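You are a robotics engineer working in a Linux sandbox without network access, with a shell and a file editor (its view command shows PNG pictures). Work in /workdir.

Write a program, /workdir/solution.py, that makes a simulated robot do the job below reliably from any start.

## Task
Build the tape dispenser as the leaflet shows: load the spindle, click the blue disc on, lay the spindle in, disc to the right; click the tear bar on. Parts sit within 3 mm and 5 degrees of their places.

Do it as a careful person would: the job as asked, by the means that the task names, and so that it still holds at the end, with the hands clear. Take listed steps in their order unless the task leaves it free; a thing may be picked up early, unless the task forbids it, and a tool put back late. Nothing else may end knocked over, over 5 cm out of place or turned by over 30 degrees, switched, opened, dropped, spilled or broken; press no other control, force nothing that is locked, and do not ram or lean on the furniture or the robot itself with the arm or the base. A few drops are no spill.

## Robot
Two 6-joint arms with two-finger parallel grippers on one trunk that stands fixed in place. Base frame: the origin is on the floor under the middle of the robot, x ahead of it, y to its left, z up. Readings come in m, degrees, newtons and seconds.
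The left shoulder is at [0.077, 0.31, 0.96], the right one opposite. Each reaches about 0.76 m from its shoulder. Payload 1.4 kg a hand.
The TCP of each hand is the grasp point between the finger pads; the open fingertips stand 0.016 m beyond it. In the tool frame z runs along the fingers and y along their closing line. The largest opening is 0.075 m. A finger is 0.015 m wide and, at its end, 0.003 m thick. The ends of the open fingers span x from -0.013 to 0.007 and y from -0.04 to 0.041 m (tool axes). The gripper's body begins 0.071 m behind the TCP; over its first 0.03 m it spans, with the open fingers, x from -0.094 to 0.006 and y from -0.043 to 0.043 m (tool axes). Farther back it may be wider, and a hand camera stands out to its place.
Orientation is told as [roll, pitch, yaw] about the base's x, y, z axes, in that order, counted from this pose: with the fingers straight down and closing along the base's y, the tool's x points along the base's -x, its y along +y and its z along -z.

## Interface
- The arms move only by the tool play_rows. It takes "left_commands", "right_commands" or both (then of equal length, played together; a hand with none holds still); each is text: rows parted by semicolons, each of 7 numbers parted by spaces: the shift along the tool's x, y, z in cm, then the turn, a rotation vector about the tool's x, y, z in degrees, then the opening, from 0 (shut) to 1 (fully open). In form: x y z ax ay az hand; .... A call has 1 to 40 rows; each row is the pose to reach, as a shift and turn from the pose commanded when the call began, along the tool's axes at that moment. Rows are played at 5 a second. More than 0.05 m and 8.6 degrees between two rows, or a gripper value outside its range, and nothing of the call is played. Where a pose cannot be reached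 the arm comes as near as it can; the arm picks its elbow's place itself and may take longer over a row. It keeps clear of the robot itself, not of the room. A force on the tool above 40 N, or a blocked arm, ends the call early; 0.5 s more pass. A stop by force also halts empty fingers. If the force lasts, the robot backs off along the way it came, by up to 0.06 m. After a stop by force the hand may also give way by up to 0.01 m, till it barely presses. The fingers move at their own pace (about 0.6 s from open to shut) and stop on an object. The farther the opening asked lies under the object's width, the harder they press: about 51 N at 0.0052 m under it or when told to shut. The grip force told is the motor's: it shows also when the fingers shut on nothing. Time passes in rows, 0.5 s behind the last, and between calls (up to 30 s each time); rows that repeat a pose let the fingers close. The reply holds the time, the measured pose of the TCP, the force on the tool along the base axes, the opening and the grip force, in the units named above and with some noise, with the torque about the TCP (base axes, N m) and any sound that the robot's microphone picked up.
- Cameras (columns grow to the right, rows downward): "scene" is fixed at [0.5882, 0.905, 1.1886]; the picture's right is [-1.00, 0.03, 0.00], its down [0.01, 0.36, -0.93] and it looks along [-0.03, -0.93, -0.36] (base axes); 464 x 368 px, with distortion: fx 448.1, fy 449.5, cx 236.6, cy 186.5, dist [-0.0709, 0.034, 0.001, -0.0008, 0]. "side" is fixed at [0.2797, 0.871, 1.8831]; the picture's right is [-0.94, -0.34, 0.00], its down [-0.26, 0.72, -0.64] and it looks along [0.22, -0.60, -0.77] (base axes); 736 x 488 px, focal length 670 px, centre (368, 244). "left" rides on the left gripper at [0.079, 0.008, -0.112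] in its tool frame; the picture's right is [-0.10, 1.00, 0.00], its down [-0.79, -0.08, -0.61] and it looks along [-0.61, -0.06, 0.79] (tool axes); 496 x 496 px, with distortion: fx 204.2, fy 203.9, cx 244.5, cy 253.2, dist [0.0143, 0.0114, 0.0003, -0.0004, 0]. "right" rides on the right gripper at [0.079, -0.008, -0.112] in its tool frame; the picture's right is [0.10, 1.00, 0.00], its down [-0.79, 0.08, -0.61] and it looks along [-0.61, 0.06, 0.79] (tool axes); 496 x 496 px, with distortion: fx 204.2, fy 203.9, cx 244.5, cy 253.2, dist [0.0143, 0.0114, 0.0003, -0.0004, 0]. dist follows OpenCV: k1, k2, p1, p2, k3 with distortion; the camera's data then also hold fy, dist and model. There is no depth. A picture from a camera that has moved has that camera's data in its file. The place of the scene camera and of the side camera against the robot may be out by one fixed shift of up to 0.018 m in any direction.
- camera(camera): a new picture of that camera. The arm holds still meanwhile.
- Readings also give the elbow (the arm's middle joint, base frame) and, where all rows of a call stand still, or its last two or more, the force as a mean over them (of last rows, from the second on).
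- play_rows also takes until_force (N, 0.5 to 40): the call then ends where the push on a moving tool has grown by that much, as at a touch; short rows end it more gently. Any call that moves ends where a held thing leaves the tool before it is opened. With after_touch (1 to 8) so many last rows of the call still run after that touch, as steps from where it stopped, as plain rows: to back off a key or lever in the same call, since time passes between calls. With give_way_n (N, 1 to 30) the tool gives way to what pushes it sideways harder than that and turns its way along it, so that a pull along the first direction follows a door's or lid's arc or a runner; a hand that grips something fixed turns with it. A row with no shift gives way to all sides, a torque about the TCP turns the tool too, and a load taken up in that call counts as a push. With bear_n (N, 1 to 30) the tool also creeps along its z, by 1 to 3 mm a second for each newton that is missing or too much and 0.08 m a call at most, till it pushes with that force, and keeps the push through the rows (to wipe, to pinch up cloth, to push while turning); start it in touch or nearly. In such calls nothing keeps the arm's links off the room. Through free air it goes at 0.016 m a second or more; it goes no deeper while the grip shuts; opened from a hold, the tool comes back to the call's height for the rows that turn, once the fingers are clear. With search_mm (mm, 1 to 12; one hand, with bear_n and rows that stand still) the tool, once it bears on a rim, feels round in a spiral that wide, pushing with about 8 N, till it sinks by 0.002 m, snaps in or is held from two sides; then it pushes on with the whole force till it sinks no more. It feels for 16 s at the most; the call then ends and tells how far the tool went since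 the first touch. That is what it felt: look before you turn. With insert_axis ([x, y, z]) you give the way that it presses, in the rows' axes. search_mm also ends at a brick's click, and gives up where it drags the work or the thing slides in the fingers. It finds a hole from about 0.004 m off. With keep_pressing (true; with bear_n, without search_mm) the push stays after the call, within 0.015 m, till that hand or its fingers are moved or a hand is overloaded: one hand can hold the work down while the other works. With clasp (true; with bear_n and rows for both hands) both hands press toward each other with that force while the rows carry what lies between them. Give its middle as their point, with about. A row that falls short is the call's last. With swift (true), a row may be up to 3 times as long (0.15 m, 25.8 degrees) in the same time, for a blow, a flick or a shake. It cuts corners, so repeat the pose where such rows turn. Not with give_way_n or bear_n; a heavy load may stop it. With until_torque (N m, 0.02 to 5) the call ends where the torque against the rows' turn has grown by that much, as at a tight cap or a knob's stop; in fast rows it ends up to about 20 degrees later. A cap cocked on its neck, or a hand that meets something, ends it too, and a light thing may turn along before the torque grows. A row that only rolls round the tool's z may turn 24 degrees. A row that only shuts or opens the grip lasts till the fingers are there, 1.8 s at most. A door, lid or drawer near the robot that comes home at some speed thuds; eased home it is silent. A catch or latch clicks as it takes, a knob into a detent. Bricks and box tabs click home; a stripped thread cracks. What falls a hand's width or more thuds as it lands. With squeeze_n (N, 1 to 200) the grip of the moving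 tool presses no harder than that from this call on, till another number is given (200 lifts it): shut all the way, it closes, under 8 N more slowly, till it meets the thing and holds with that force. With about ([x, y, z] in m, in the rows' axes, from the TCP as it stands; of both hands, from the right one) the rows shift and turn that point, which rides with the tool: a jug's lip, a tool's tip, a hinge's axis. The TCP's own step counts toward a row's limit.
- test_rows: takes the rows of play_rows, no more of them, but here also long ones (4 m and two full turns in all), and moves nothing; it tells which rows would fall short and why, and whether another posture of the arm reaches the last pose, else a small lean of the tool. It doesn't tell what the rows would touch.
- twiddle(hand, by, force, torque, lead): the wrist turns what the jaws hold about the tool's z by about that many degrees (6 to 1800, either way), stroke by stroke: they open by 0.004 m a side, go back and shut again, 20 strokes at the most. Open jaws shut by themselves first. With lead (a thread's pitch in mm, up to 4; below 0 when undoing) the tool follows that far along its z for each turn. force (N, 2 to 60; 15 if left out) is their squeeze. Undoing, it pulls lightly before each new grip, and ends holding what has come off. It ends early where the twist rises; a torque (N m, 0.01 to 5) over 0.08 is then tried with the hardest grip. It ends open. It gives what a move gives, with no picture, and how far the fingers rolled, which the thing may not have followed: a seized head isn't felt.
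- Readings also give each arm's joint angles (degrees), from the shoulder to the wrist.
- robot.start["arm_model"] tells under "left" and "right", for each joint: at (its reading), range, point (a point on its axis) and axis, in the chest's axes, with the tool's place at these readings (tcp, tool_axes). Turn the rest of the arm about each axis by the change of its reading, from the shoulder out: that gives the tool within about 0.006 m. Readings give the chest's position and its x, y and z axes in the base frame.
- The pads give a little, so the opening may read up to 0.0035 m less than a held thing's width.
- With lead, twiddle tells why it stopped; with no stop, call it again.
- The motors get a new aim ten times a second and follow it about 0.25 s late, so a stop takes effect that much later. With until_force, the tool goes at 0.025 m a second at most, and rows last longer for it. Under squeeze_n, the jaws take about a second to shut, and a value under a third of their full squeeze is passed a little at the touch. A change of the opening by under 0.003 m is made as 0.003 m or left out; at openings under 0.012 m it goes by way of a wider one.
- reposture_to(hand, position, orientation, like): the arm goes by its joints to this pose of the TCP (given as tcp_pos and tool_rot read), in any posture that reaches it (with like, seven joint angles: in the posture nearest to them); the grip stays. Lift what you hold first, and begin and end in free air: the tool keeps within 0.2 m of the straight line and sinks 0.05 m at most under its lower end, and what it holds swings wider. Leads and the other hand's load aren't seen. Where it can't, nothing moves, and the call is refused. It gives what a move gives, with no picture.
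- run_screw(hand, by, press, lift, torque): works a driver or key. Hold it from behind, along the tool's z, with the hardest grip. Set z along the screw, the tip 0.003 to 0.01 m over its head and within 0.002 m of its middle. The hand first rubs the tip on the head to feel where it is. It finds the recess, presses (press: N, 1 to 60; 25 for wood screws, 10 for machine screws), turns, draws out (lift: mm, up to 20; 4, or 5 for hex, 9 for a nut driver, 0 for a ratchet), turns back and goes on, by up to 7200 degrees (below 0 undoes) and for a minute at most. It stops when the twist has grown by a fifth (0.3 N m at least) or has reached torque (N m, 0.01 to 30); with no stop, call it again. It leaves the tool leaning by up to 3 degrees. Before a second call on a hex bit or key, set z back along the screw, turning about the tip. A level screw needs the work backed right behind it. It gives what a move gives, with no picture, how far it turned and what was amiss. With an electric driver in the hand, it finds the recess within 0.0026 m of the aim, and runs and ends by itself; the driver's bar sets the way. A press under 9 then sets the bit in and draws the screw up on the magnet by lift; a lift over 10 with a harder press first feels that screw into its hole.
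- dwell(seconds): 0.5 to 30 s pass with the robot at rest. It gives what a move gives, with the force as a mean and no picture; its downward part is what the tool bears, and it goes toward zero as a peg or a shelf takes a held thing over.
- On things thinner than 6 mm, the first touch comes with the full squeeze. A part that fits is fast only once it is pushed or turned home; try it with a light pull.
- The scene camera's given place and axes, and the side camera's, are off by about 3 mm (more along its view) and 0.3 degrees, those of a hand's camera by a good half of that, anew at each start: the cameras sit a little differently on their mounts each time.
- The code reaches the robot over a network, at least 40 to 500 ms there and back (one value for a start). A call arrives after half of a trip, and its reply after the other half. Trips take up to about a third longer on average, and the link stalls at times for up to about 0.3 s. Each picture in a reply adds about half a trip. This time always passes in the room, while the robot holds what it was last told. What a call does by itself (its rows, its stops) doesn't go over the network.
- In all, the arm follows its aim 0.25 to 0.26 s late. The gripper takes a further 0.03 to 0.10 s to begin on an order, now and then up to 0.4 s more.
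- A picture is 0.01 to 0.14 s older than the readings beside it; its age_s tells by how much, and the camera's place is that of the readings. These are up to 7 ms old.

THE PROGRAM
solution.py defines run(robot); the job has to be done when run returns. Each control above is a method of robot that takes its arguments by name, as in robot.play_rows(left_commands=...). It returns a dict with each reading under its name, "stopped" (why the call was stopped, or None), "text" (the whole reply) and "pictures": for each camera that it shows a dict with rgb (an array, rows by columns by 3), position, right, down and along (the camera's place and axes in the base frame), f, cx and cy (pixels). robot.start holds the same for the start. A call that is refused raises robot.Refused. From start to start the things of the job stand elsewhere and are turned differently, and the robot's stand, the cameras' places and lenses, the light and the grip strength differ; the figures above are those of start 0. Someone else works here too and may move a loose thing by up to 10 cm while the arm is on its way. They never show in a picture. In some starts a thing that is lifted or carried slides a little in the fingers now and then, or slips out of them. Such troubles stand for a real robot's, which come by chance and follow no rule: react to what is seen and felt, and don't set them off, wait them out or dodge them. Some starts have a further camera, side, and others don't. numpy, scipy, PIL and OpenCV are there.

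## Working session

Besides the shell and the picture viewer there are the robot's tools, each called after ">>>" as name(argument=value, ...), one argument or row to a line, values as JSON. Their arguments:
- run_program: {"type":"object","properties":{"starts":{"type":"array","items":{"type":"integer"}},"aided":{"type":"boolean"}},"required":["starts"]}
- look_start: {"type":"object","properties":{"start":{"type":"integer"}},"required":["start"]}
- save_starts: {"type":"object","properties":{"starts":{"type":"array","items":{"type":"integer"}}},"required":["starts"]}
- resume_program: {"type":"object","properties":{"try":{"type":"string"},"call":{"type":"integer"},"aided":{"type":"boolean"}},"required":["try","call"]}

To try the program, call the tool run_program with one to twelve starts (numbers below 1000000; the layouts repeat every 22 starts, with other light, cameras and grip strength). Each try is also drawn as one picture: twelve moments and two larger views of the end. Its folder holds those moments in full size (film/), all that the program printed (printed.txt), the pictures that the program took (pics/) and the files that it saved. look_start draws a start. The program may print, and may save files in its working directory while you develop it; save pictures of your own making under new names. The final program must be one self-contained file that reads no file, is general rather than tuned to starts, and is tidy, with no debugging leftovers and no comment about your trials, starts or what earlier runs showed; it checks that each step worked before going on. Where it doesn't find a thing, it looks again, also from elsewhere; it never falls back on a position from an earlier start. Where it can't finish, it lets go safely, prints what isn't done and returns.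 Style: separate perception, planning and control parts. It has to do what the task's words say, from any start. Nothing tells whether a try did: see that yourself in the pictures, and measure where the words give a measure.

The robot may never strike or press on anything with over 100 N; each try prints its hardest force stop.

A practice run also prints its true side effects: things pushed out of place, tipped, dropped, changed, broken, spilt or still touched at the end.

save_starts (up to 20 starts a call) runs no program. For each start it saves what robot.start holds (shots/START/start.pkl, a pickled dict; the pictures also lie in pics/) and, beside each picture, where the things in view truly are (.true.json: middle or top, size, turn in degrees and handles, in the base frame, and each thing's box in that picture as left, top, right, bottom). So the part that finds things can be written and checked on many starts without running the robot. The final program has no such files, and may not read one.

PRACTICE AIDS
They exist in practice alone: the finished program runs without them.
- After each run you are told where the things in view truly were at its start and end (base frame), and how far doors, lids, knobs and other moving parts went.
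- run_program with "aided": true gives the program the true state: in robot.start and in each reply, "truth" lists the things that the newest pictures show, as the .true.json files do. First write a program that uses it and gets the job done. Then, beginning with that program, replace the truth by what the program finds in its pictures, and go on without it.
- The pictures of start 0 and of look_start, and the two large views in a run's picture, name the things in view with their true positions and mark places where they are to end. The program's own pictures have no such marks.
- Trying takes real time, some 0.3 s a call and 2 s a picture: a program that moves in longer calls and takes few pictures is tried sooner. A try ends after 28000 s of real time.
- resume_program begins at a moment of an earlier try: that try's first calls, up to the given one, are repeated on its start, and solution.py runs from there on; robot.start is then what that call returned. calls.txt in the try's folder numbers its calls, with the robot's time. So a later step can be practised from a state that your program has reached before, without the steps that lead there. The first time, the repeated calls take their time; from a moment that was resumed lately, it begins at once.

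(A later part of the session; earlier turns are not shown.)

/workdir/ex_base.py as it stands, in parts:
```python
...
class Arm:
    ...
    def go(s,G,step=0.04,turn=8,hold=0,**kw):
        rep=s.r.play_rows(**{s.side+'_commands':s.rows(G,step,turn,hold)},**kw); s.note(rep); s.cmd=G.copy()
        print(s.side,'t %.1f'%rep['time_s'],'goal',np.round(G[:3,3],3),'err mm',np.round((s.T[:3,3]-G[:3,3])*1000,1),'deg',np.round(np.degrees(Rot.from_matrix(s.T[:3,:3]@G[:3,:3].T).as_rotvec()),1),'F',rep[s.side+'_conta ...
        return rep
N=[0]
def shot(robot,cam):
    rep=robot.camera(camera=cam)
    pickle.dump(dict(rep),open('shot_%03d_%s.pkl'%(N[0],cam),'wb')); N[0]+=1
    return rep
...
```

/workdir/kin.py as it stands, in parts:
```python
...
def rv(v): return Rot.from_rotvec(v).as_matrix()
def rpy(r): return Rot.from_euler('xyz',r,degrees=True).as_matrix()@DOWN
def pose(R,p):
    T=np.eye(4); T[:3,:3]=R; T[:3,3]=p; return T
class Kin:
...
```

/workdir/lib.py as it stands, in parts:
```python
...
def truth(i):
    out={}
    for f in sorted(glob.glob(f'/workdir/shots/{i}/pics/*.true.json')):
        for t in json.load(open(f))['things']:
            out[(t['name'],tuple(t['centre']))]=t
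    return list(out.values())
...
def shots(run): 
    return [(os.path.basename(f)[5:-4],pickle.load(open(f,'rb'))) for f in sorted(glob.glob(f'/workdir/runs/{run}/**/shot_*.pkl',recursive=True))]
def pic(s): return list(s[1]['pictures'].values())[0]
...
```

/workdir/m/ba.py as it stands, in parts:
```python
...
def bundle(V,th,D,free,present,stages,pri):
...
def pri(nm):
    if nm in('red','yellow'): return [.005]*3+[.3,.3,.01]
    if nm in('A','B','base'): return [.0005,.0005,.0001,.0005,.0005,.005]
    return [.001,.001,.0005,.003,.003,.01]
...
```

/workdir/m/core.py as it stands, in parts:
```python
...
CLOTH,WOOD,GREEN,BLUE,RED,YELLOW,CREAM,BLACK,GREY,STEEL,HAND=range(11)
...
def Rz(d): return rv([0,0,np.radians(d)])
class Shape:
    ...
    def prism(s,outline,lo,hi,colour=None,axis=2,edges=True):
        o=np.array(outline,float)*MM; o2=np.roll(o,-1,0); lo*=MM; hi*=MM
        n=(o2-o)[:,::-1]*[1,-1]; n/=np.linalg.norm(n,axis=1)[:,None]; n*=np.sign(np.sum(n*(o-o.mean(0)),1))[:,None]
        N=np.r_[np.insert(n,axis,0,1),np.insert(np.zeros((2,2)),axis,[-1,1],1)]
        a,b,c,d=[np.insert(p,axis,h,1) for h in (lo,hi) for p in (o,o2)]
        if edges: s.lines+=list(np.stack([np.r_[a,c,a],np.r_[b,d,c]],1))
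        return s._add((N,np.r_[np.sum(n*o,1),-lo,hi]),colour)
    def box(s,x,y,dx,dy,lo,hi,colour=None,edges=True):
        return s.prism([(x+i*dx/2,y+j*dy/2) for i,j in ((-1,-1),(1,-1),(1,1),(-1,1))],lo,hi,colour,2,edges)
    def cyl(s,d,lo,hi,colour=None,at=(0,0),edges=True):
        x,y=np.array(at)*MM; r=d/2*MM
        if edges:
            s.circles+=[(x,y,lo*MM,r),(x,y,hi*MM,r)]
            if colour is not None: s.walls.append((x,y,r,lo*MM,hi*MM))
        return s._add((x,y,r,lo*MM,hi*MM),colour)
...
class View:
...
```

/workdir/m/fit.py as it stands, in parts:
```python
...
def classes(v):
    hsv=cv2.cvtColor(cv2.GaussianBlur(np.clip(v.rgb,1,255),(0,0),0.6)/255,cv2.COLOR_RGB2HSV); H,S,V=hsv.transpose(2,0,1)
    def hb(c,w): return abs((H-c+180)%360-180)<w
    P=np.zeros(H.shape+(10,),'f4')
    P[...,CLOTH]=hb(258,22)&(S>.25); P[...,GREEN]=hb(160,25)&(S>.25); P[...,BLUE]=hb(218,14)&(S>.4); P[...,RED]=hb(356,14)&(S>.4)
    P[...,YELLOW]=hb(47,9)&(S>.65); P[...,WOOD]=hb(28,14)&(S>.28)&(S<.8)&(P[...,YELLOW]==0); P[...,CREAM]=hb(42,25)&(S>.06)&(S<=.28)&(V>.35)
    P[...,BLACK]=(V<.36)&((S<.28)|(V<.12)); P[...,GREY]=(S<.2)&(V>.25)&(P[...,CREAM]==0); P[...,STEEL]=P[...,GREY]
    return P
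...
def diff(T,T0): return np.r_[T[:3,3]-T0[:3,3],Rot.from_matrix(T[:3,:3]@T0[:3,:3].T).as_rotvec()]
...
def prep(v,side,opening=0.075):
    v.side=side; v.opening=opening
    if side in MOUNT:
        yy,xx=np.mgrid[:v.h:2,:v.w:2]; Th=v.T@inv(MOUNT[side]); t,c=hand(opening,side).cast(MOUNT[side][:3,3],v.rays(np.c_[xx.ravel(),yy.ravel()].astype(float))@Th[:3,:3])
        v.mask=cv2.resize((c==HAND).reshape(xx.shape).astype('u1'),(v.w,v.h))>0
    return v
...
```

View /workdir/v/a.png

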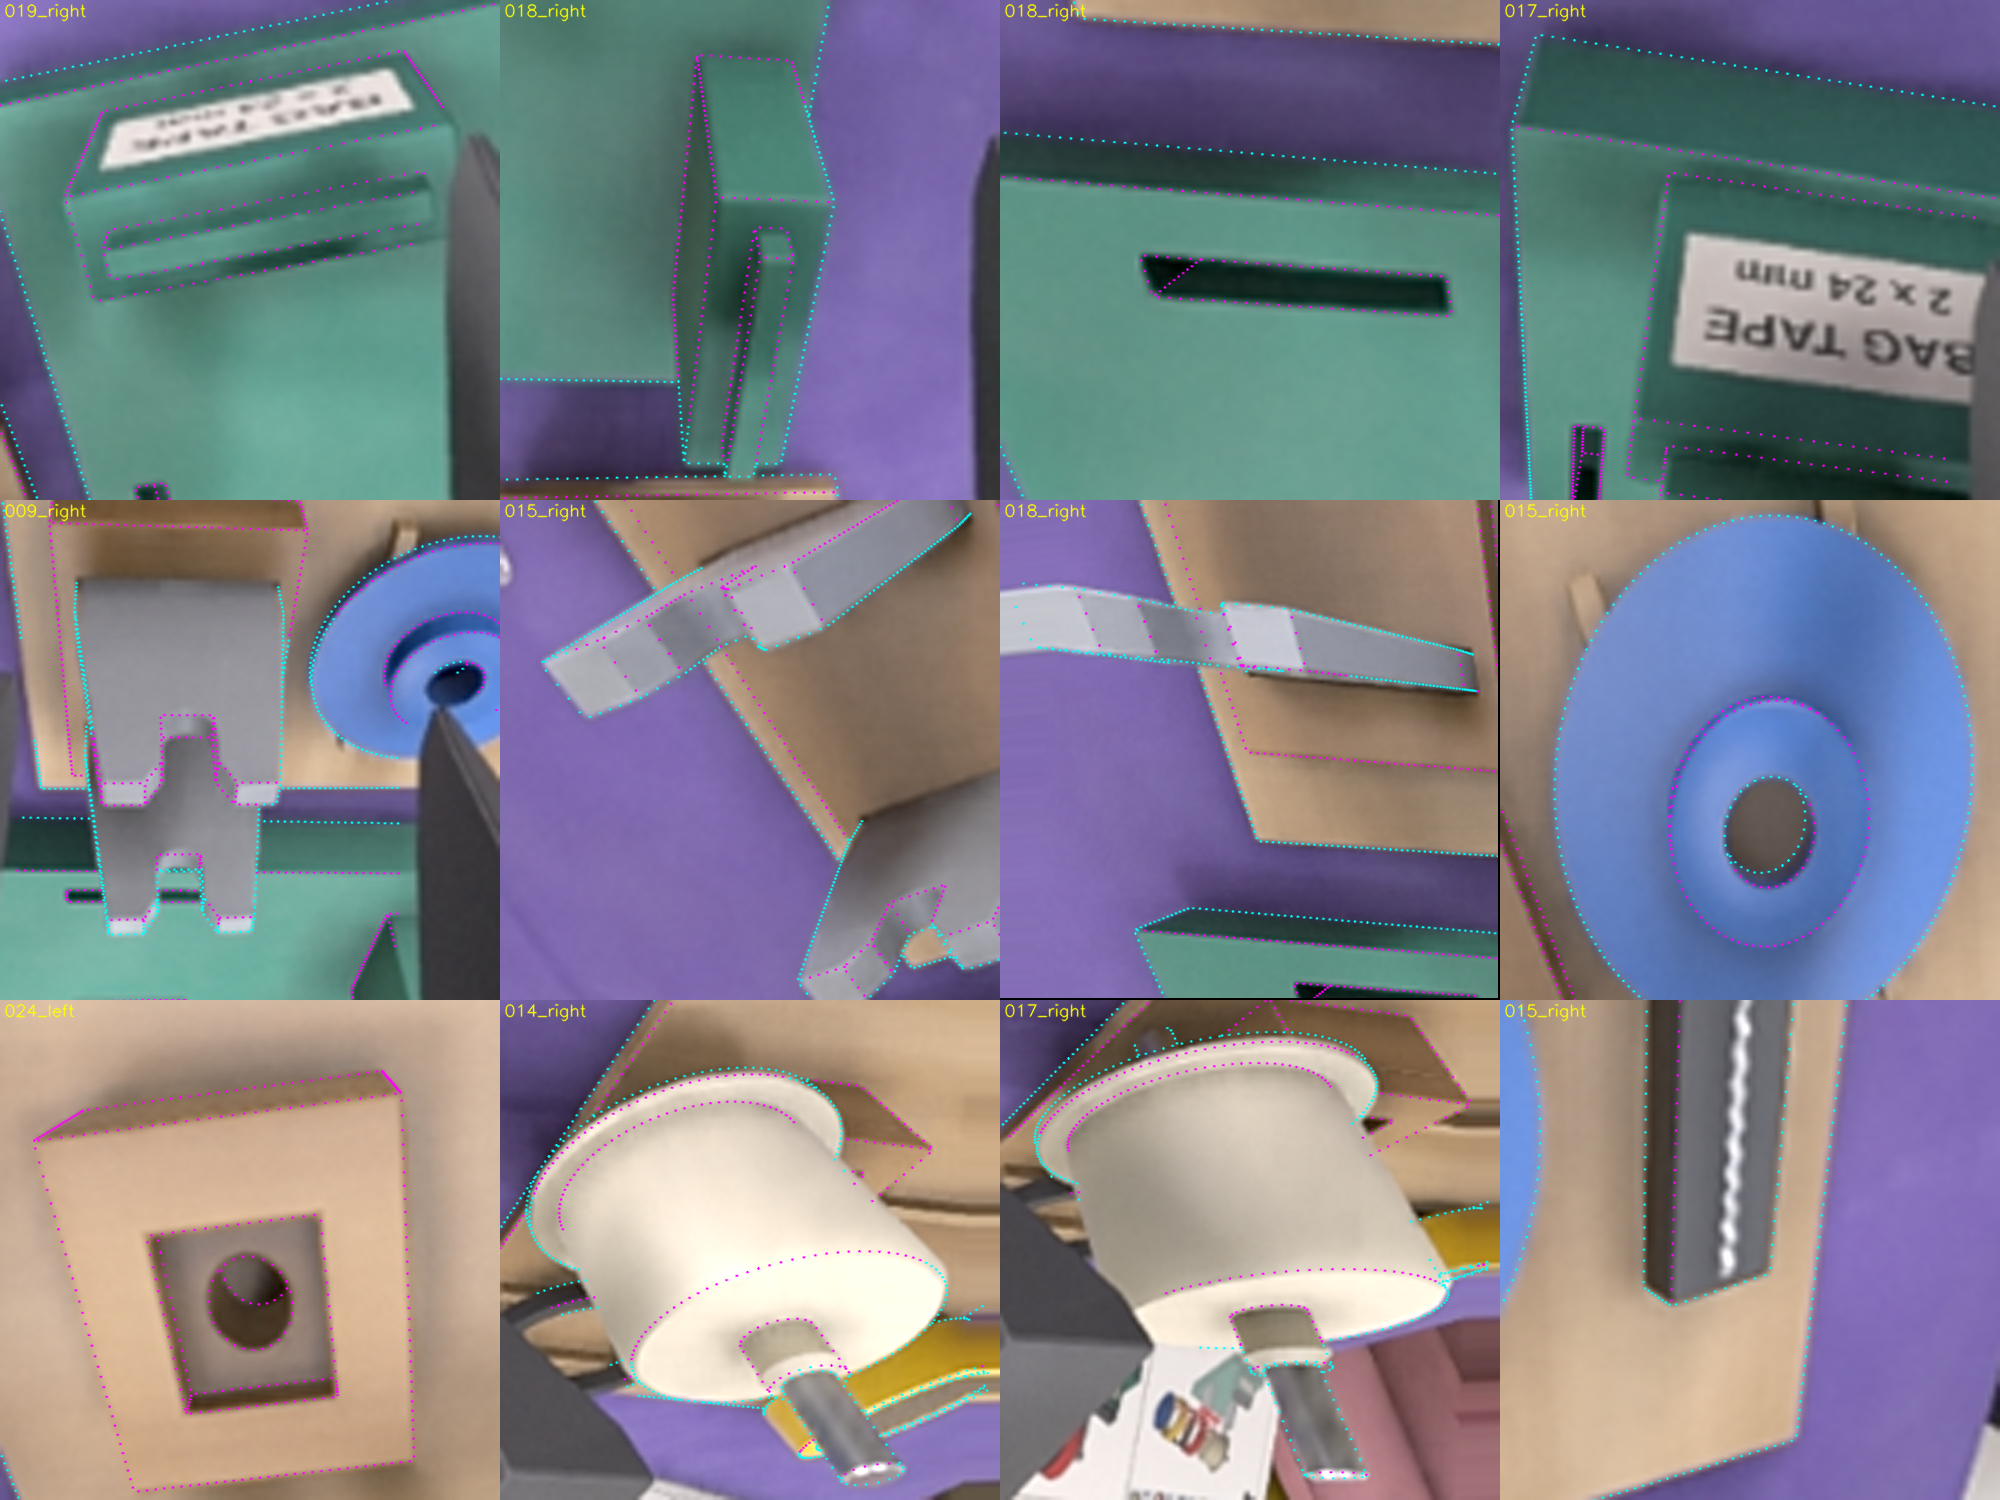

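```bash
cd /workdir/m; cat > shapes.py <<'E'
from core import *
D=dict(bh=30,px=-88,pdx=22,pdy=70,ph=87,rdx=6,rdy=58,sx=35,sy=48.5,sdx=57,sdy=9,sd=8,b0=2.5,a0=2.5,ah=8,
 hx=70,hdx=70,hdy=100,hh=24,kd=49,kh=43.5,kp=25,kpd=9,kho=13.5,
 pt=20,pk=29,pn=6.5,pc=10.5,pcz=7,pnz=22,pw=28,pth=4,
 dt=4,dh=42,dho=19, ri=76,rc=80.5,si=76,
 f0=35,f1=39,dr=74.5,dr2=71,d0=96,d1=99,bo=17,b1=113,pin=12,sq=24,s0=26, th=14,bl=210,bw=132,do=90,ro=97,so=92,fl=90,bd=18,bll=70,stop=139,rtop=97,
 lw=56,l0=48,l1=76,ar=22,al=96,aw=4,br=22,bl2=104,bw2=4,cr=21,cl=100)
def build(D):
    g=type('g',(),D); S={}
    S['base']=Shape().box(0,0,g.bl,g.bw,g.b0,g.bh,GREEN).box(g.sx,g.sy,g.sdx,g.sdy,g.sd,g.bh).box(g.sx,-g.sy,g.sdx,g.sdy,g.sd,g.bh).box(g.px,0,g.pdx,g.pdy,g.bh,g.ph,GREEN).box(g.px,0,g.rdx,g.rdy,g.ph,g.rtop,GREEN).box(g.px-g.pdx/2-.1,0,.2,g.lw,g.l0,g.l1,GREY)
    S['A']=Shape().box(0,0,240,150,g.a0,g.ah,WOOD).box(g.hx,0,g.hdx,g.hdy,g.ah,g.hh,WOOD)
    S['B']=Shape().box(0,0,250,240,g.a0,g.ah,WOOD).box(-60,-60,g.kd,g.kd,g.ah,g.kh,WOOD).box(-60,-60,g.kp,g.kp,g.kh-g.kpd,g.kh).cyl(g.kho,8,g.kh-g.kpd,at=(-60,-60))
    for k in (-1,1):
        S['A'].box(-20+k*g.ar,0,g.aw,g.al,g.ah,16,WOOD)
        for x in (-60,65): S['B'].box(x+k*g.br,60,g.bw2,g.bl2,g.ah,16,WOOD)
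        S['B'].box(65+k*g.cr,-60,g.bw2,g.cl,g.ah,16,WOOD)
    S['plate']=Shape().prism([(-g.pw,0),(g.pw,0),(g.pw,g.pk),(g.pt,93),(-g.pt,93),(-g.pw,g.pk)],-g.pth,g.pth,GREY,1).prism([(-g.pc,93),(g.pc,93),(g.pn,93-g.pcz),(-g.pn,93-g.pcz)],-g.pth,g.pth,None,1).prism([(-g.pn,93-g.pcz),(g.pn,93-g.pcz),(g.pn,96-g.pnz),(g.pn/2,93-g.pnz),(-g.pn/2,93-g.pnz),(-g.pn,96-g.pnz)],-g.pth,g.pth,None,1)
    S['disc']=Shape().cyl(g.do,0,g.dt,BLUE).cyl(g.dho,0,g.dt,edges=False).cyl(g.dh,g.dt,14,BLUE).cyl(g.dho,0,14)
    for n,c in (('red',RED),('yellow',YELLOW)): S[n]=Shape().cyl(g.ro,-12,12,c).cyl(g.rc,-12,12).cyl(g.rc,-12,12,WOOD,edges=False).cyl(g.ri,-12,12)
    S['spacer']=Shape().cyl(g.so,-5,5,BLACK).cyl(g.si,-5,5)
    S['spindle']=Shape().cyl(g.pin,0,g.s0,STEEL).box(0,0,g.sq,g.sq,g.s0,g.f0,CREAM).cyl(g.fl,g.f0,g.f1,CREAM).cyl(g.dr,g.f1,g.d0,CREAM).cyl(g.dr2,g.d0,g.d1,CREAM).cyl(g.bo,g.d1,g.b1,CREAM).cyl(g.pin,g.b1,g.stop,STEEL)
    c=S['spindle'].circles; del c[6]; del c[5]; del S['spindle'].walls[3]
    S['bar']=Shape().box(0,0,g.bd,g.bll,0,g.th,BLACK)
    return S
NAMES={'dispenser base':('base',.0485),'side plate board':('A',.012),'tape roll board':('B',.022),'side plate':('plate',.0465),'blue end disc':('disc',.007),'red tape roll':('red',0),'yellow tape roll':('yellow',0),'spacer ring':('spacer',0),'tape spindle':('spindle',.0695),'tear bar':('bar',.0075)}
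def from_truth(tr):
    out=[]
    for t in tr:
        if t['name'] in NAMES:
            n,h=NAMES[t['name']]; out.append([n,pose(Rz(t['yaw']+90),np.array(t['centre'])-[0,0,h])])
            if n in('A','B','base'): out[-1][1][2,3]=0.75
            if n in('plate','bar','spindle'): out[-1][1][2,3]=0.758
    return out
E
cat > ba2.py <<'E'
from ba import *
gam=float(sys.argv[1])
th=from_truth(truth(0)); _,th0,cams=pickle.load(open('ba0.pkl','rb')); V=[]
for t,t0 in zip(th,th0):
    if t[0] in('red','yellow'): t[1][:3,:3]=t0[1][:3,:3]
for s in shots('004_start0'):
    if s[0] in cams:
        v=prep(View(pic(s),s[0]),s[0][4:]); v.T=cams[s[0]]; v.P=classes(v); v.rgb=(128*(np.clip(v.rgb,0,255)/128)**gam).astype('f4'); V.append(v)
present=lambda v,n: not(n=='spindle' and int(v.name[:3])>23)
def pri2(nm):
    p=pri(nm)
    if nm in ('plate','bar','spindle','disc','spacer'): p[2]=0.0001
    return p
bundle(V,th,D,list(D),present,((6,(3,3,2,2)),(4,(2,1.5,1,1)),(2,(1,.7,.6,.6))),pri2)
pickle.dump((D,th,{v.name:v.T for v in V}),open('ba_%s.pkl'%sys.argv[1],'wb'))
E
export OMP_NUM_THREADS=1; python3 ba2.py 1 > o1 & python3 ba2.py 2.2 > o2; wait; cat o1 o2
```

```text
6 inl 0.81 rms 0.546
4 inl 0.78 rms 0.400
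2 inl 0.74 rms 0.315
bh=29.99(0.13) px=-88.07(0.08) pdx=21.71(0.06) pdy=70.24(0.12) ph=88.15(0.15) rdx=5.44(0.09) rdy=57.29(0.23) sx=35.13(0.14) sy=48.49(0.05) sdx=57.54(0.26) sdy=8.47(0.08) sd=7.88(0.37) b0=2.80(0.15) a0=1.64(0.10) ah=7.99(0.06) hx=70.66(0.08) hdx=70.15(0.13) hdy=99.86(0.11) hh=23.61(0.13) kd=49.37(0.06) kh=43.83(0.10) kp=25.17(0.11) kpd=8.96(0.20) kho=13.51(0.22) pt=20.35(0.08) pk=28.59(0.46) pn=6.45(0.07) pc=10.47(0.10) pcz=6.86(0.14) pnz=22.79(0.16) pw=29.01(0.09) pth=3.83(0.02) dt=3.80(0.09) dh=41.81(0.07) dho=18.98(0.11) ri=75.95(0.06) rc=80.32(0.07) si=75.76(0.12) f0=37.09(0.20) f1=37.83(0.18) dr=72.65(0.23) dr2=69.65(0.15) d0=96.00(3.00) d1=99.87(0.15) bo=17.32(0.20) b1=114.13(0.21) pin=11.82(0.21) sq=24.00(3.00) s0=26.00(3.00) th=14.79(0.13) bl=210.04(0.14) bw=132.18(0.09) do=90.18(0.06) ro=97.32(0.07) so=92.01(0.11) fl=90.93(0.13) bd=17.76(0.05) bll=69.57(0.11) stop=138.96(0.20) rtop=97.27(0.15) lw=60.32(0.17) l0=44.94(0.18) l1=75.60(0.16) ar=24.14(0.06) al=91.77(0.17) aw=5.14(0.12) br=21.36(0.02) bl2=100.52(0.24) bw2=-0.14(0.04) cr=21.55(0.06) cl=100.59(0.39)
base [ 0.06  0.17 -0.  ] [ 0.   -0.01 -0.01]
plate [ 0.01 -0.33  0.13] [0.   0.11 0.2 ]
plate [ 0.16 -0.59  0.1 ] [-0.08 -0.03  0.07]
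spindle [-0.04  0.41  0.01] [ 0.   -0.05 -0.02]
red [0.3  1.31 0.05] [ 0.05 -0.01 -0.  ]
yellow [-0.18  1.12  0.51] [ 0.04  0.01 -0.  ]
spacer [0.17 0.63 0.09] [-0.04 -0.   -0.  ]
disc [-0.16 -0.43 -0.09] [ 0.12 -0.22  0.  ]
bar [-0.45 -0.35  0.21] [ 0.13 -0.36  0.01]
B [-0.04  0.59 -0.21] [ 0.05  0.01 -0.04]
A [-0.25 -0.46 -0.25] [ 0.02 -0.   -0.01]
6 inl 0.80 rms 0.557
4 inl 0.76 rms 0.399
2 inl 0.72 rms 0.317
bh=29.91(0.13) px=-88.14(0.08) pdx=21.76(0.06) pdy=70.53(0.12) ph=88.22(0.15) rdx=5.42(0.09) rdy=57.31(0.23) sx=35.25(0.14) sy=48.64(0.05) sdx=58.19(0.25) sdy=9.36(0.08) sd=3.38(0.38) b0=2.36(0.17) a0=0.59(0.11) ah=7.70(0.06) hx=70.81(0.08) hdx=70.22(0.12) hdy=100.00(0.11) hh=23.74(0.12) kd=49.42(0.06) kh=43.68(0.10) kp=25.59(0.11) kpd=9.39(0.22) kho=14.03(0.22) pt=20.32(0.08) pk=28.91(0.43) pn=6.54(0.06) pc=10.54(0.10) pcz=6.91(0.14) pnz=22.85(0.16) pw=29.12(0.09) pth=3.78(0.02) dt=3.88(0.09) dh=41.82(0.07) dho=19.46(0.11) ri=76.33(0.07) rc=80.13(0.07) si=75.85(0.13) f0=37.18(0.20) f1=37.93(0.18) dr=73.16(0.23) dr2=69.51(0.14) d0=96.00(3.00) d1=99.77(0.15) bo=17.45(0.19) b1=114.06(0.20) pin=11.88(0.21) sq=24.00(3.00) s0=26.00(3.00) th=15.13(0.13) bl=210.21(0.14) bw=132.16(0.09) do=89.93(0.06) ro=97.24(0.07) so=92.50(0.12) fl=90.59(0.13) bd=17.90(0.05) bll=69.87(0.11) stop=138.99(0.19) rtop=97.35(0.15) lw=60.04(0.17) l0=45.27(0.18) l1=75.35(0.17) ar=24.25(0.06) al=91.93(0.17) aw=4.90(0.11) br=21.45(0.02) bl2=101.26(0.24) bw2=-0.09(0.04) cr=21.71(0.06) cl=101.05(0.40)
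base [ 0.04  0.15 -0.01] [-0.01  0.   -0.01]
plate [ 0.27 -0.55  0.11] [-0.    0.08  0.32]
plate [ 0.38 -0.92  0.12] [-0.03 -0.03  0.14]
spindle [-0.08  0.62  0.01] [-0.06 -0.02 -0.02]
red [ 0.41  2.06 -0.12] [0.01 0.02 0.  ]
yellow [0.09 1.82 0.21] [-0.    0.15  0.01]
spacer [0.39 1.02 0.04] [ 0.01  0.08 -0.  ]
disc [-0.24 -0.78 -0.15] [-0.02 -0.08 -0.  ]
bar [-0.63 -0.63  0.1 ] [ 0.18 -0.38  0.02]
B [-0.01  1.1  -0.11] [ 0.04  0.01 -0.06]
A [-0.37 -0.82 -0.12] [0.01 0.   0.  ]
```

```bash
cd /workdir; cat > akin.py <<'E'
class AK:
    L1=0.264; FA=np.array([0.245,0.06]); L5=0.074; TOOL=np.array([0.1663,0,-0.044]); SH=np.array([0.02,0.0])
    LIM=np.radians([[-140,140],[-88,118],[2,175],[-88,88],[-88,88],[-118,118]])
    AX=np.array([[0,0,1],[0,1,0],[0,1,0],[0,1,0],[0,0,1],[1,0,0.]])
    def __init__(s,start,side):
        m=start['arm_model'][side]; s.root=np.array([*m['point'][0][:2],m['point'][1][2]])+start['chest position']
    def fk(s,q,full=False):
        links=[[0,0,0],[0.02,0,0],[0,0,s.L1],[-s.FA[1],0,s.FA[0]],[0,0,s.L5],[0,0,0]]
        axes=[[0,0,1],[0,1,0],[0,1,0],[0,1,0],[-1,0,0],[0,0,1]]
        R=np.eye(3); p=s.root.copy(); P=[]; A=[]
        for l,a,x in zip(links,np.array(axes,float),q):
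            p=p+R@l; P.append(p); A.append(R@a); R=R@rv(a*x)
        T=pose(R,p+R@[0.044,0,0.1663])
        return (T,np.array(P),np.array(A)) if full else T
    def jac(s,q):
        T,P,A=s.fk(q,True); return np.r_[np.cross(A,T[:3,3]-P).T,A.T]
    def ik(s,T):
        W=T[:3,3]-T[:3,:3]@[0.044,0,0.1663]-s.root; az=np.arctan2(W[1],W[0]); R=rv([0,0,-az])@T[:3,:3]
        yaw=np.arcsin(np.clip(R[1,2],-1,1)); pit=np.arctan2(R[0,2],R[2,2])%(2*np.pi); roll=np.arctan2(R[1,0],R[1,1])
        r=np.hypot(*W[:2])-0.02-s.L5*np.sin(pit); h=W[2]-s.L5*np.cos(pit); L2=np.hypot(*s.FA); b=np.arctan2(s.FA[1],s.FA[0])
        e=np.arccos(np.clip((r*r+h*h-s.L1**2-L2**2)/(2*s.L1*L2),-1,1)); sh=np.arctan2(r,h)-np.arctan2(L2*np.sin(e),s.L1+L2*np.cos(e))
        return np.array([az,sh,e+b,pit-sh-e-b,yaw,roll])
E
cat kin.py akin.py > m/k2.py; cd m; python3 -c "
import sys; sys.path.insert(0,'..')
from k2 import *; from lib import *
np.set_printoptions(precision=2,suppress=True,linewidth=200)
for i in (0,1,3,7):
  d=st(i)
  for side in ('left','right'):
    k=AK(d,side); K=Kin(d,side); q=k.ik(K.T0); print(k.root*1000,np.degrees(q),np.degrees(K.at),np.abs(k.fk(q)-K.T0).max())
"
cd ..; cat > ex3.py <<'E'
LOG=[]
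def run(robot):
    rng=np.random.default_rng(int(robot.start['left_tcp_pos'][0]*1e4))
    for side,sg in (('right',-1),('left',1)):
        a=Arm(robot,side); k=AK(robot.start,side); home=a.cmd.copy()
        def goq(q,pic=False,hold=2,**kw):
            rep=a.go(k.fk(q),hold=hold,**kw); n=None
            if pic: n=N[0]; shot(robot,side)
            LOG.append((side,q.copy(),{x:y for x,y in rep.items() if x not in('truth','text')},n))
        q0=k.ik(pose(rpy([0,-15,-sg*20]),[0.40,sg*0.15,0.97])); goq(q0,True)
        for j in range(6):
            for d in (3,0,-3,0):
                q=q0.copy(); q[j]+=np.radians(d); goq(q,d==0)
            for d in (0.1,0.2,0.4,0.2,0,-0.3,-0.6,-1,-1.5,-2,-2.5):
                q=q0.copy(); q[j]+=np.radians(d); goq(q)
        n=0
        while n<14:
            G=pose(rpy([rng.uniform(-20,20),rng.uniform(-50,5),-sg*rng.uniform(-40,80)]),[rng.uniform(0.3,0.55),sg*rng.uniform(0.0,0.3),rng.uniform(0.95,1.0)]); q=k.ik(G)
            if np.abs(k.fk(q)-G).max()>1e-6 or (q<k.LIM[:,0]+0.15).any() or (q>k.LIM[:,1]-0.15).any() or q[2]<0.6: continue
            goq(q,True); n+=1
        a.go(home)
    pickle.dump(LOG,open('log.pkl','wb'))
E
cat kin.py akin.py ex_base.py ex3.py | sed 's/^        print(s.side.*$//' > solution.py
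```

```text
[ 60.  299.7 960. ] [31.56  4.84 99.68 75.94  0.4  31.04] [-31.56   4.84  99.68  75.94  90.4  -31.04] 2.237793284010081e-16
[  60.  -300.3  960. ] [-34.73   4.39  90.39  85.04  -0.25 -34.11] [-34.74   4.4   90.38  85.04  90.25 -34.12] 2.220446049250313e-16
[ 59.9 300.  960. ] [-26.66   9.1   83.05  86.8   -0.42 -26.09] [26.66  9.11 83.03 86.81 89.58 26.09] 4.440892098500626e-16
[  59.9 -300.   960. ] [-28.36   4.74  99.49  75.62  -0.5  -27.9 ] [-28.37   4.75  99.47  75.63  90.5  -27.9 ] 1.1102230246251565e-16
[ 60.  299.9 959.9] [-27.71   9.74  93.25  76.49  -0.49 -27.19] [27.7   9.73 93.26 76.49 89.51 27.19] 1.474514954580286e-16
[  60.  -300.1  959.9] [31.93 17.23 83.92 78.37  0.32 31.3 ] [31.93 17.23 83.91 78.37 89.68 31.29] 4.440892098500626e-16
[ 60.2 300.1 959.9] [26.82  4.85 99.53 76.21  0.37 26.25] [-26.81   4.85  99.53  76.21  90.37 -26.24] 1.1102230246251565e-16
[  60.2 -299.9  959.9] [23.46  3.47 90.86 85.3   0.36 23.  ] [23.47  3.47 90.86 85.29 89.64 23.  ] 4.722784663346857e-16
```

>>> run_program(
  starts=[3,5],
  aided=true,
)

```text
start 3: the program ran to its end; ended at 374 s after 266 calls; force stops 0; side effects: none; picture: runs/006_start3/film.png
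truly, at the start (base frame, m): dispenser base middle [0.426, 0.026, 0.798], turned -69.0 degrees; side plate middle [0.435, -0.142, 0.804], turned -90.0 degrees; side plate middle [0.435, -0.198, 0.804], turned -90.0 degrees; tape spindle middle [0.34, 0.2, 0.827], turned -90.0 degrees; red tape roll middle [0.333, 0.392, 0.772], turned 26.0 degrees; yellow tape roll middle [0.465, 0.32, 0.778], turned -90.0 degrees; spacer ring middle [0.465, 0.2, 0.771], turned -90.0 degrees; blue end disc middle [0.345, -0.17, 0.773], turned -90.0 degrees; tear bar middle [0.259, -0.242, 0.765], turned -107.0 degrees; side plate board middle [0.365, -0.17, 0.762], turned -90.0 degrees; tape roll board middle [0.4, 0.26, 0.772], turned -90.0 degrees; tape dispenser leaflet middle [0.721, 0.177, 0.883], turned -84.0 degrees
truly, at the end (base frame, m): dispenser base middle [0.426, 0.026, 0.798], turned -69.0 degrees; side plate middle [0.435, -0.142, 0.804], turned -90.0 degrees; side plate middle [0.435, -0.198, 0.804], turned -90.0 degrees; tape spindle middle [0.34, 0.2, 0.827], turned -90.0 degrees; red tape roll middle [0.333, 0.392, 0.772], turned 26.0 degrees; yellow tape roll middle [0.465, 0.32, 0.778], turned -90.0 degrees; spacer ring middle [0.465, 0.2, 0.771], turned -90.0 degrees; blue end disc middle [0.345, -0.17, 0.773], turned -90.0 degrees; tear bar middle [0.259, -0.242, 0.765], turned -107.0 degrees; side plate board middle [0.365, -0.17, 0.762], turned -90.0 degrees; tape roll board middle [0.4, 0.26, 0.772], turned -90.0 degrees; tape dispenser leaflet middle [0.721, 0.177, 0.883], turned -84.0 degrees

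start 5: the program ran to its end; ended at 284 s after 266 calls; force stops 0; side effects: none; picture: runs/006_start5/film.png
truly, at the start (base frame, m): dispenser base middle [0.46, -0.032, 0.798], turned 108.0 degrees; side plate middle [0.485, -0.192, 0.804], turned -90.0 degrees; side plate middle [0.485, -0.248, 0.804], turned -90.0 degrees; tape spindle middle [0.39, 0.15, 0.827], turned -90.0 degrees; red tape roll middle [0.386, 0.327, 0.772], turned 14.0 degrees; yellow tape roll middle [0.516, 0.342, 0.772], turned -177.0 degrees; spacer ring middle [0.515, 0.15, 0.771], turned -90.0 degrees; blue end disc middle [0.395, -0.22, 0.773], turned -90.0 degrees; tear bar middle [0.322, -0.199, 0.765], turned 97.0 degrees; tape roll board middle [0.45, 0.21, 0.772], turned -90.0 degrees; side plate board middle [0.415, -0.22, 0.762], turned -90.0 degrees
truly, at the end (base frame, m): dispenser base middle [0.46, -0.032, 0.798], turned 108.0 degrees; side plate middle [0.485, -0.192, 0.804], turned -90.0 degrees; side plate middle [0.485, -0.248, 0.804], turned -90.0 degrees; tape spindle middle [0.39, 0.15, 0.827], turned -90.0 degrees; red tape roll middle [0.386, 0.327, 0.772], turned 14.0 degrees; yellow tape roll middle [0.516, 0.342, 0.772], turned -177.0 degrees; spacer ring middle [0.515, 0.15, 0.771], turned -90.0 degrees; blue end disc middle [0.395, -0.22, 0.773], turned -90.0 degrees; tear bar middle [0.322, -0.199, 0.765], turned 97.0 degrees; tape roll board middle [0.45, 0.21, 0.772], turned -90.0 degrees; side plate board middle [0.415, -0.22, 0.762], turned -90.0 degrees
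```

```bash
ls /workdir/runs
```

```text
003_start1
004_start0
005_start2
006_start3
006_start5
```

```bash
cd /workdir/m; cat > id1.py <<'E'
import sys; sys.path.insert(0,'..')
from k2 import *; from lib import *
np.set_printoptions(precision=2,suppress=True,linewidth=200)
for run,i in (('006_start3',3),('006_start5',5)):
  L=pickle.load(open(f'../runs/{run}/log.pkl','rb'))
  for side in ('right','left'):
    k=AK(st(i),side); E=[];TA=[];QC=[];Q=[]
    for s,qc,rep,n in L:
        if s!=side: continue
        q=k.ik(pose(rpy(rep[s+'_tool_rot']),rep[s+'_tcp_pos'])); w=np.r_[rep.get(s+'_mean force',rep[s+'_contact_force']),rep[s+'_torque']]
        E.append(np.degrees(qc-q)); TA.append(k.jac(q).T@w); QC.append(np.degrees(qc)); Q.append(np.degrees(q))
    E=np.array(E);TA=np.array(TA);QC=np.array(QC);Q=np.array(Q)
    print(run,side)
    for j in range(6):
        sl=slice(1+15*j,16+15*j); c=np.polyfit(np.radians(E[:,j]),TA[:,j],1)
        print(' j',j,'err',E[sl,j],'kp %.1f off %.2f res %.3f'%(-c[0],c[1],np.std(TA[:,j]-np.polyval(c,np.radians(E[:,j])))))
    if side=='right':
        print('cmd',QC[1:16,0]-QC[0,0])
        print(np.c_[E[91:],np.sign(np.diff(QC[90:],axis=0))])
E
python3 id1.py
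```

```text
006_start3 right
 j 0 err [ 0.11 -0.07 -0.04 -0.08 -0.04 -0.05  0.07  0.03 -0.05 -0.01 -0.02 -0.06 -0.18 -0.11 -0.14] kp -16.3 off 0.02 res 0.134
 j 1 err [-0.   -0.33 -0.34 -0.01  0.08  0.24 -0.16 -0.24 -0.41 -0.31 -0.32 -0.71 -0.53 -0.6  -0.34] kp 9.8 off 0.06 res 0.385
 j 2 err [ 0.01  0.17  0.19  0.64  0.67  0.48  0.22  0.65  0.34  0.71  0.44  0.31  0.44 -0.05  0.31] kp -34.4 off -0.02 res 0.945
 j 3 err [ 0.64 -0.5  -0.29  0.48  0.51  0.64  0.19  0.01 -0.29 -0.48 -0.72 -0.3  -0.59 -0.47 -0.55] kp 2.8 off 0.07 res 0.704
 j 4 err [ 0.46 -0.22 -0.63  0.58  0.68  0.77  0.26  0.05 -0.12 -0.23 -0.54 -0.34 -0.14 -0.63 -0.55] kp 5.0 off 0.01 res 0.051
 j 5 err [ 0.81 -0.58 -0.4   0.7   0.72  0.73  0.93  0.73  0.53  0.23  0.01 -0.36 -0.47 -0.56 -0.61] kp 4.1 off 0.00 res 0.057
cmd [ 3.   0.  -3.   0.   0.1  0.2  0.4  0.2  0.  -0.3 -0.6 -1.  -1.5 -2.  -2.5]
[[ 0.01 -0.38  0.44  0.7  -0.57  0.94 -1.   -1.    1.   -1.   -1.    1.  ]
 [ 0.22 -0.3   0.39 -0.3   0.28 -0.31 -1.    1.    1.   -1.    1.   -1.  ]
 [ 0.13 -0.05  0.48  0.04  0.55  0.84  1.    1.   -1.    1.    1.    1.  ]
 [ 0.08 -0.67  0.84 -1.29  0.18 -0.46  1.   -1.    1.   -1.   -1.   -1.  ]
 [ 0.09 -0.   -0.08  0.77 -0.6   1.02 -1.   -1.    1.    1.   -1.    1.  ]
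 [-0.06  0.18 -0.17  0.52  0.51 -0.78  1.    1.   -1.    1.    1.   -1.  ]
 [ 0.08 -0.15  0.42 -1.04  0.28  0.76 -1.   -1.    1.   -1.    1.    1.  ]
 [ 0.08  0.08 -0.12  0.58 -0.61  0.93  1.    1.   -1.    1.   -1.    1.  ]
 [-0.12  0.15  0.41  0.14  0.45 -0.53 -1.    1.    1.    1.    1.   -1.  ]
 [ 0.04  0.06  0.12  0.59 -0.44  0.69  1.    1.   -1.    1.   -1.    1.  ]
 [ 0.17 -0.41  0.47  0.48 -0.58  0.98  1.   -1.    1.    1.   -1.    1.  ]
 [ 0.19  0.02  0.93 -1.38  0.26 -0.55 -1.   -1.    1.   -1.    1.   -1.  ]
 [-0.04  0.15  0.43  0.    0.49  0.34  1.    1.   -1.    1.    1.    1.  ]
 [ 0.03 -0.23  0.84 -0.81 -0.45  0.64 -1.    1.   -1.   -1.   -1.    1.  ]]
006_start3 left
 j 0 err [ 0.12  0.06  0.03  0.36  0.33  0.3   0.33  0.2   0.14  0.22  0.21  0.2  -0.03 -0.13 -0.14] kp -3.6 off -0.02 res 0.131
 j 1 err [ 0.15 -0.13 -0.27  0.35  0.32  0.49  0.15 -0.16 -0.31 -0.29 -0.37 -0.52 -0.43 -0.53 -0.62] kp -6.9 off 0.15 res 0.363
 j 2 err [ 0.71  0.13  0.35 -0.3  -0.42 -0.35  0.1   0.52  0.37 -0.01 -0.35  0.11 -0.07 -0.14  0.28] kp 20.2 off 0.32 res 0.920
 j 3 err [ 0.39 -0.55 -0.82  0.2   0.27  0.36  0.63  0.44  0.16 -0.1  -0.34 -0.58 -0.35 -0.84 -0.84] kp -2.2 off 0.20 res 0.709
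 j 4 err [ 0.6  -0.6  -0.45  0.43  0.33  0.43  0.44  0.13  0.04 -0.27 -0.47 -0.87 -0.58 -0.36 -0.89] kp 2.1 off -0.02 res 0.055
 j 5 err [ 0.55 -0.54 -0.61  0.52  0.62  0.71  0.81  0.61  0.42  0.14 -0.16 -0.51 -0.47 -0.42 -0.3 ] kp 0.8 off -0.00 res 0.047
006_start5 right
 j 0 err [ 0.64  0.47  0.23  0.26  0.21 -0.03  0.12  0.04  0.04 -0.04 -0.1  -0.03 -0.04 -0.16 -0.17] kp -6.9 off -0.01 res 0.131
 j 1 err [ 0.05 -0.14 -0.22  0.62  0.42  0.52  0.29 -0.01 -0.4  -0.56 -0.58 -0.49 -0.38 -0.64 -0.34] kp 15.0 off 0.05 res 0.386
 j 2 err [ 0.6   1.12  0.05  0.07  0.15 -0.01  0.23  0.48  0.41  0.19  0.12  0.22  0.62  0.23  0.74] kp -17.7 off 0.02 res 0.932
 j 3 err [-0.34 -1.23 -1.13  0.19  0.31  0.32  0.49  0.3   0.06 -0.28 -0.53 -0.58 -0.78 -1.04 -1.22] kp 14.3 off 0.00 res 0.684
 j 4 err [ 0.35 -0.46 -0.57  0.22  0.32  0.43  0.52  0.31  0.02 -0.19 -0.28 -0.58 -0.47 -0.38 -0.56] kp 4.6 off -0.01 res 0.057
 j 5 err [ 0.43 -0.68 -0.6   0.51  0.46  0.54  0.63  0.43  0.2   0.05 -0.27 -0.67 -0.62 -0.52 -0.53] kp 4.8 off -0.00 res 0.041
cmd [ 3.   0.  -3.   0.   0.1  0.2  0.4  0.2  0.  -0.3 -0.6 -1.  -1.5 -2.  -2.5]
[[-0.08 -0.34  0.42  0.34  0.35  0.22 -1.   -1.    1.    1.    1.    1.  ]
 [ 0.   -0.03 -0.04 -0.39 -0.49  0.34  1.   -1.   -1.   -1.   -1.    1.  ]
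 [-0.04 -0.93  1.08 -0.97  0.28 -0.65 -1.   -1.    1.   -1.    1.   -1.  ]
 [-0.06 -0.41  0.8  -0.1  -0.43  0.66  1.    1.   -1.   -1.   -1.    1.  ]
 [-0.17 -0.37  0.89  0.07  0.61 -0.85 -1.    1.   -1.    1.    1.   -1.  ]
 [ 0.16 -0.07  0.26 -0.49  0.71  0.5   1.    1.   -1.    1.    1.    1.  ]
 [-0.32 -0.34  1.01 -0.18 -0.27  0.23 -1.   -1.    1.   -1.   -1.    1.  ]
 [-0.06 -0.15  0.35  0.59  0.47 -0.77 -1.    1.   -1.    1.    1.   -1.  ]
 [-0.14 -0.39  0.73  0.28  0.57 -0.89  1.   -1.    1.    1.    1.   -1.  ]
 [-0.14 -0.42  0.74  0.26 -0.7  -0.63 -1.    1.   -1.    1.   -1.   -1.  ]
 [-0.11 -0.58  0.87 -1.24 -0.35  0.3   1.   -1.    1.   -1.   -1.    1.  ]
 [ 0.04 -0.38  0.26  0.52  0.31  0.44 -1.   -1.   -1.    1.    1.    1.  ]
 [-0.12  0.39 -0.17 -0.74 -0.34  0.51 -1.    1.   -1.   -1.   -1.    1.  ]
 [ 0.08 -0.43  0.38  0.63 -0.46  0.55  1.   -1.    1.    1.   -1.    1.  ]]
006_start5 left
 j 0 err [ 0.22  0.1   0.13  0.11  0.13  0.21  0.1   0.12 -0.03 -0.05 -0.08 -0.03  0.02 -0.01 -0.11] kp -8.2 off 0.00 res 0.125
 j 1 err [ 0.53  0.16 -0.13  0.45  0.52  0.54  0.74  0.42  0.17 -0.12 -0.28 -0.1  -0.54 -0.31 -0.61] kp 5.5 off 0.12 res 0.402
 j 2 err [-0.31 -0.29 -0.57 -0.03 -0.19 -0.15 -0.36  0.23  0.16  0.29  0.04  0.25 -0.01  0.36  0.41] kp -2.6 off 0.19 res 0.910
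 j 3 err [ 0.86 -0.62 -0.2   0.49  0.58  0.57  0.11 -0.37 -0.53 -0.84 -0.75 -0.64 -0.83 -1.12 -1.04] kp 3.9 off 0.12 res 0.658
 j 4 err [ 0.61 -0.27 -0.67  0.65  0.35  0.45  0.43  0.23  0.13 -0.15 -0.33 -0.74 -0.56 -0.65 -0.63] kp 4.8 off 0.00 res 0.051
 j 5 err [ 0.63 -0.48 -0.42  0.54  0.59  0.7   0.92  0.72  0.52  0.26 -0.01 -0.38 -0.61 -0.54 -0.53] kp 3.8 off 0.00 res 0.046
```

```bash
cd /workdir/m; cat > id2.py <<'E'
import sys; sys.path.insert(0,'..')
from k2 import *; from lib import *
np.set_printoptions(precision=2,suppress=True,linewidth=200,floatmode='fixed',sign=' ')
L=pickle.load(open(f'../runs/006_start3/log.pkl','rb')); k=AK(st(3),'right'); t0=0
for m,(s,qc,rep,n) in enumerate(L[:61]):
    T=pose(rpy(rep[s+'_tool_rot']),rep[s+'_tcp_pos']); q=k.ik(T)
    if m>=15: print(np.degrees(qc-L[0][1])[1:4],np.degrees(q-L[0][1]),(T[:3,3]-k.fk(qc)[:3,3])*1000,np.array(rep.get(s+'_mean force',rep[s+'_contact_force'])),'%.1f'%(rep['time_s']-t0))
    t0=rep['time_s']
E
python3 id2.py
```

```text
[ 0.00  0.00  0.00] [-2.36  0.08 -0.07  0.10 -0.16  0.24] [-0.32  0.57 -0.20] [-0.23  0.70 -0.66] 1.5
[ 3.00  0.00  0.00] [ 0.01  3.00 -0.17  0.07 -0.06  0.25] [ 0.36  0.28  0.72] [-3.23 -1.70 -1.30] 1.4
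[ 0.00  0.00  0.00] [-0.10  0.33  0.06  0.12 -0.02  0.20] [-0.40 -0.80 -2.30] [ 4.12  1.71  1.04] 1.5
[-3.00  0.00  0.00] [ 0.09 -2.66  0.07  0.09 -0.15  0.23] [-0.58  0.11 -2.49] [ 4.44  1.56  1.66] 2.0
[ 0.00  0.00  0.00] [ 0.27  0.01 -0.10 -0.00 -0.18  0.26] [-0.20  1.50  0.40] [-3.09 -2.01 -1.01] 1.4
[ 0.10  0.00  0.00] [ 0.22  0.02 -0.09 -0.03 -0.09  0.31] [-0.12  1.49  0.91] [-2.62 -1.43 -0.08] 2.0
[ 0.20  0.00  0.00] [ 0.09 -0.04  0.01 -0.07 -0.08  0.28] [-0.03  0.59  1.43] [-3.31 -1.45 -0.58] 1.5
[ 0.40  0.00  0.00] [ 0.16  0.56 -0.52  0.07 -0.16  0.25] [ 1.44  1.47  1.46] [-3.72 -1.96 -1.52] 1.4
[ 0.20  0.00  0.00] [ 0.14  0.44 -0.25  0.03 -0.17  0.33] [ 0.67  0.99 -0.27] [ 1.78  0.36  0.45] 1.5
[ 0.00  0.00  0.00] [ 0.09  0.41 -0.30 -0.01 -0.07  0.28] [ 1.00  1.10 -1.10] [-1.07 -0.50 -1.83] 1.5
[-0.30  0.00  0.00] [-0.06  0.01 -0.24  0.13 -0.07  0.23] [ 0.65 -0.18 -0.84] [ 4.22  2.26  1.20] 1.5
[-0.60  0.00  0.00] [-0.03 -0.28 -0.14  0.03 -0.10  0.25] [ 0.61 -0.05 -1.28] [ 3.51  1.87  0.41] 1.5
[-1.00  0.00  0.00] [-0.05 -0.29 -0.47  0.07 -0.11  0.22] [ 1.91  0.29 -2.14] [ 0.47  0.54 -2.10] 1.4
[-1.50  0.00  0.00] [-0.10 -0.97 -0.48  0.15 -0.04  0.17] [ 1.65  0.06 -1.00] [ 3.27  2.05  0.50] 1.4
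[-2.00  0.00  0.00] [-0.08 -1.40 -0.49  0.19 -0.07  0.18] [ 1.52  0.03 -1.37] [ 1.03  0.83 -1.47] 1.5
[-2.50  0.00  0.00] [-0.01 -2.16 -0.31  0.18 -0.13  0.23] [ 0.71  0.01 -0.63] [ 3.93  1.88  0.40] 1.4
[ 0.00  3.00  0.00] [ 0.08 -0.27  2.99  0.08 -0.06  0.22] [-0.49  0.36  1.60] [-0.05  0.05  1.32] 1.5
[ 0.00  0.00  0.00] [ 0.12 -0.01 -0.17 -0.01 -0.07  0.21] [ 0.40  1.00  0.90] [-3.68 -1.88 -1.58] 1.4
[ 0.00 -3.00  0.00] [ 0.15  0.23 -3.19  0.07 -0.19  0.28] [ 0.28  0.84 -0.56] [-0.66 -0.05 -0.28] 2.1
[ 0.00  0.00  0.00] [-0.05  0.20 -0.64  0.04  0.01  0.23] [ 2.40  0.90  1.80] [ 0.60  0.34  1.14] 1.4
[ 0.00  0.10  0.00] [-0.06  0.17 -0.57  0.00  0.01  0.22] [ 2.69  0.97  2.17] [ 0.77  0.65  1.24] 2.0
[ 0.00  0.20  0.00] [-0.10  0.21 -0.28  0.07 -0.05  0.20] [ 1.87  0.14  0.95] [ 1.79  1.52  1.95] 1.5
[ 0.00  0.40  0.00] [ 0.01  0.13  0.18  0.00 -0.03  0.20] [ 0.85  0.48  0.29] [ 1.36  0.88  1.25] 1.4
[ 0.00  0.20  0.00] [ 0.01  0.36 -0.45  0.10 -0.05  0.20] [ 2.17  1.04  0.85] [-4.81 -2.00 -2.04] 1.5
[ 0.00  0.00  0.00] [-0.01  0.24 -0.34 -0.00 -0.06  0.18] [ 1.40  0.50  0.10] [ 0.31  0.05  0.10] 1.4
[ 0.00 -0.30  0.00] [ 0.04  0.27 -1.01  0.15 -0.10  0.22] [ 2.15  1.09  1.67] [-1.64 -0.47 -0.53] 1.6
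[ 0.00 -0.60  0.00] [ 0.04  0.24 -1.04  0.10 -0.11  0.22] [ 1.30  0.68  0.54] [-2.23 -0.49 -1.88] 1.4
[ 0.00 -1.00  0.00] [ 0.03  0.22 -1.31  0.19 -0.12  0.20] [ 0.48  0.21  0.02] [ 2.55  1.18  0.54] 1.4
[ 0.00 -1.50  0.00] [-0.06  0.28 -1.94  0.16 -0.06  0.20] [ 1.30  0.08  0.30] [-2.51 -1.34 -2.22] 1.5
[ 0.00 -2.00  0.00] [-0.06  0.17 -1.95  0.08 -0.08  0.20] [-0.26 -0.64 -1.34] [-0.07  0.37 -1.86] 1.4
[ 0.00 -2.50  0.00] [-0.07  0.18 -2.81  0.13 -0.13  0.17] [ 1.00 -0.35  0.31] [-1.95 -0.36 -1.14] 1.5
[ 0.00  0.00  3.00] [-0.01 -0.15  0.30  2.36 -0.08  0.22] [ 1.38  0.46 -0.41] [ 4.14  2.16  0.77] 1.6
[ 0.00  0.00  0.00] [-0.05 -0.04  0.14  0.50 -0.02  0.25] [-2.40 -1.30 -0.60] [-2.85 -1.15 -1.63] 1.4
[ 0.00  0.00 -3.00] [-0.02 -0.12  0.33 -2.71 -0.14  0.22] [-2.23 -1.44 -1.06] [ 0.14  0.54  0.02] 2.0
[ 0.00  0.00  0.00] [-0.08  0.03 -0.04 -0.48 -0.09  0.20] [ 2.30  0.30  0.20] [-4.20 -1.60 -1.77] 1.5
[ 0.00  0.00  0.10] [ 0.03 -0.02 -0.07 -0.41 -0.09  0.21] [ 2.19  1.07  0.63] [ 2.03  0.95  0.75] 2.1
[ 0.00  0.00  0.20] [ 0.02 -0.05 -0.00 -0.44 -0.09  0.21] [ 2.48  1.14  0.57] [ 1.61  1.10  0.79] 1.5
[ 0.00  0.00  0.40] [ 0.10 -0.00 -0.20  0.21 -0.05  0.20] [ 1.26  1.29  1.03] [-3.59 -2.02 -1.92] 1.5
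[ 0.00  0.00  0.20] [-0.02 -0.06 -0.13  0.19 -0.05  0.18] [ 0.58  0.14  0.97] [ 0.62  0.35  1.16] 1.5
[ 0.00  0.00  0.00] [-0.00  0.05 -0.23  0.29 -0.04  0.19] [-0.20 -0.10  0.70] [-0.97 -0.60  0.36] 1.4
[ 0.00  0.00 -0.30] [-0.02  0.14 -0.21  0.18 -0.04  0.18] [-0.97 -0.51 -0.01] [-0.91 -0.47  0.08] 1.5
[ 0.00  0.00 -0.60] [-0.00  0.13 -0.45  0.12 -0.06  0.19] [-1.03 -0.53  1.08] [-3.80 -1.68 -1.86] 1.5
[ 0.00  0.00 -1.00] [ 0.03  0.08 -0.07 -0.70 -0.11  0.21] [-0.88 -0.32 -0.28] [ 1.92  0.68  1.09] 1.4
[ 0.00  0.00 -1.50] [ 0.01  0.17 -0.35 -0.91 -0.13  0.18] [-0.82 -0.57  0.40] [-1.51 -0.36 -0.62] 1.5
[ 0.00  0.00 -2.00] [ 0.02  0.17 -0.24 -1.53 -0.06  0.18] [-0.86 -0.33 -0.13] [ 1.55  0.87  1.03] 1.4
[ 0.00  0.00 -2.50] [-0.02  0.16 -0.30 -1.95 -0.12  0.23] [-0.80 -0.68  0.21] [ 1.54  0.29  1.19] 1.5
```

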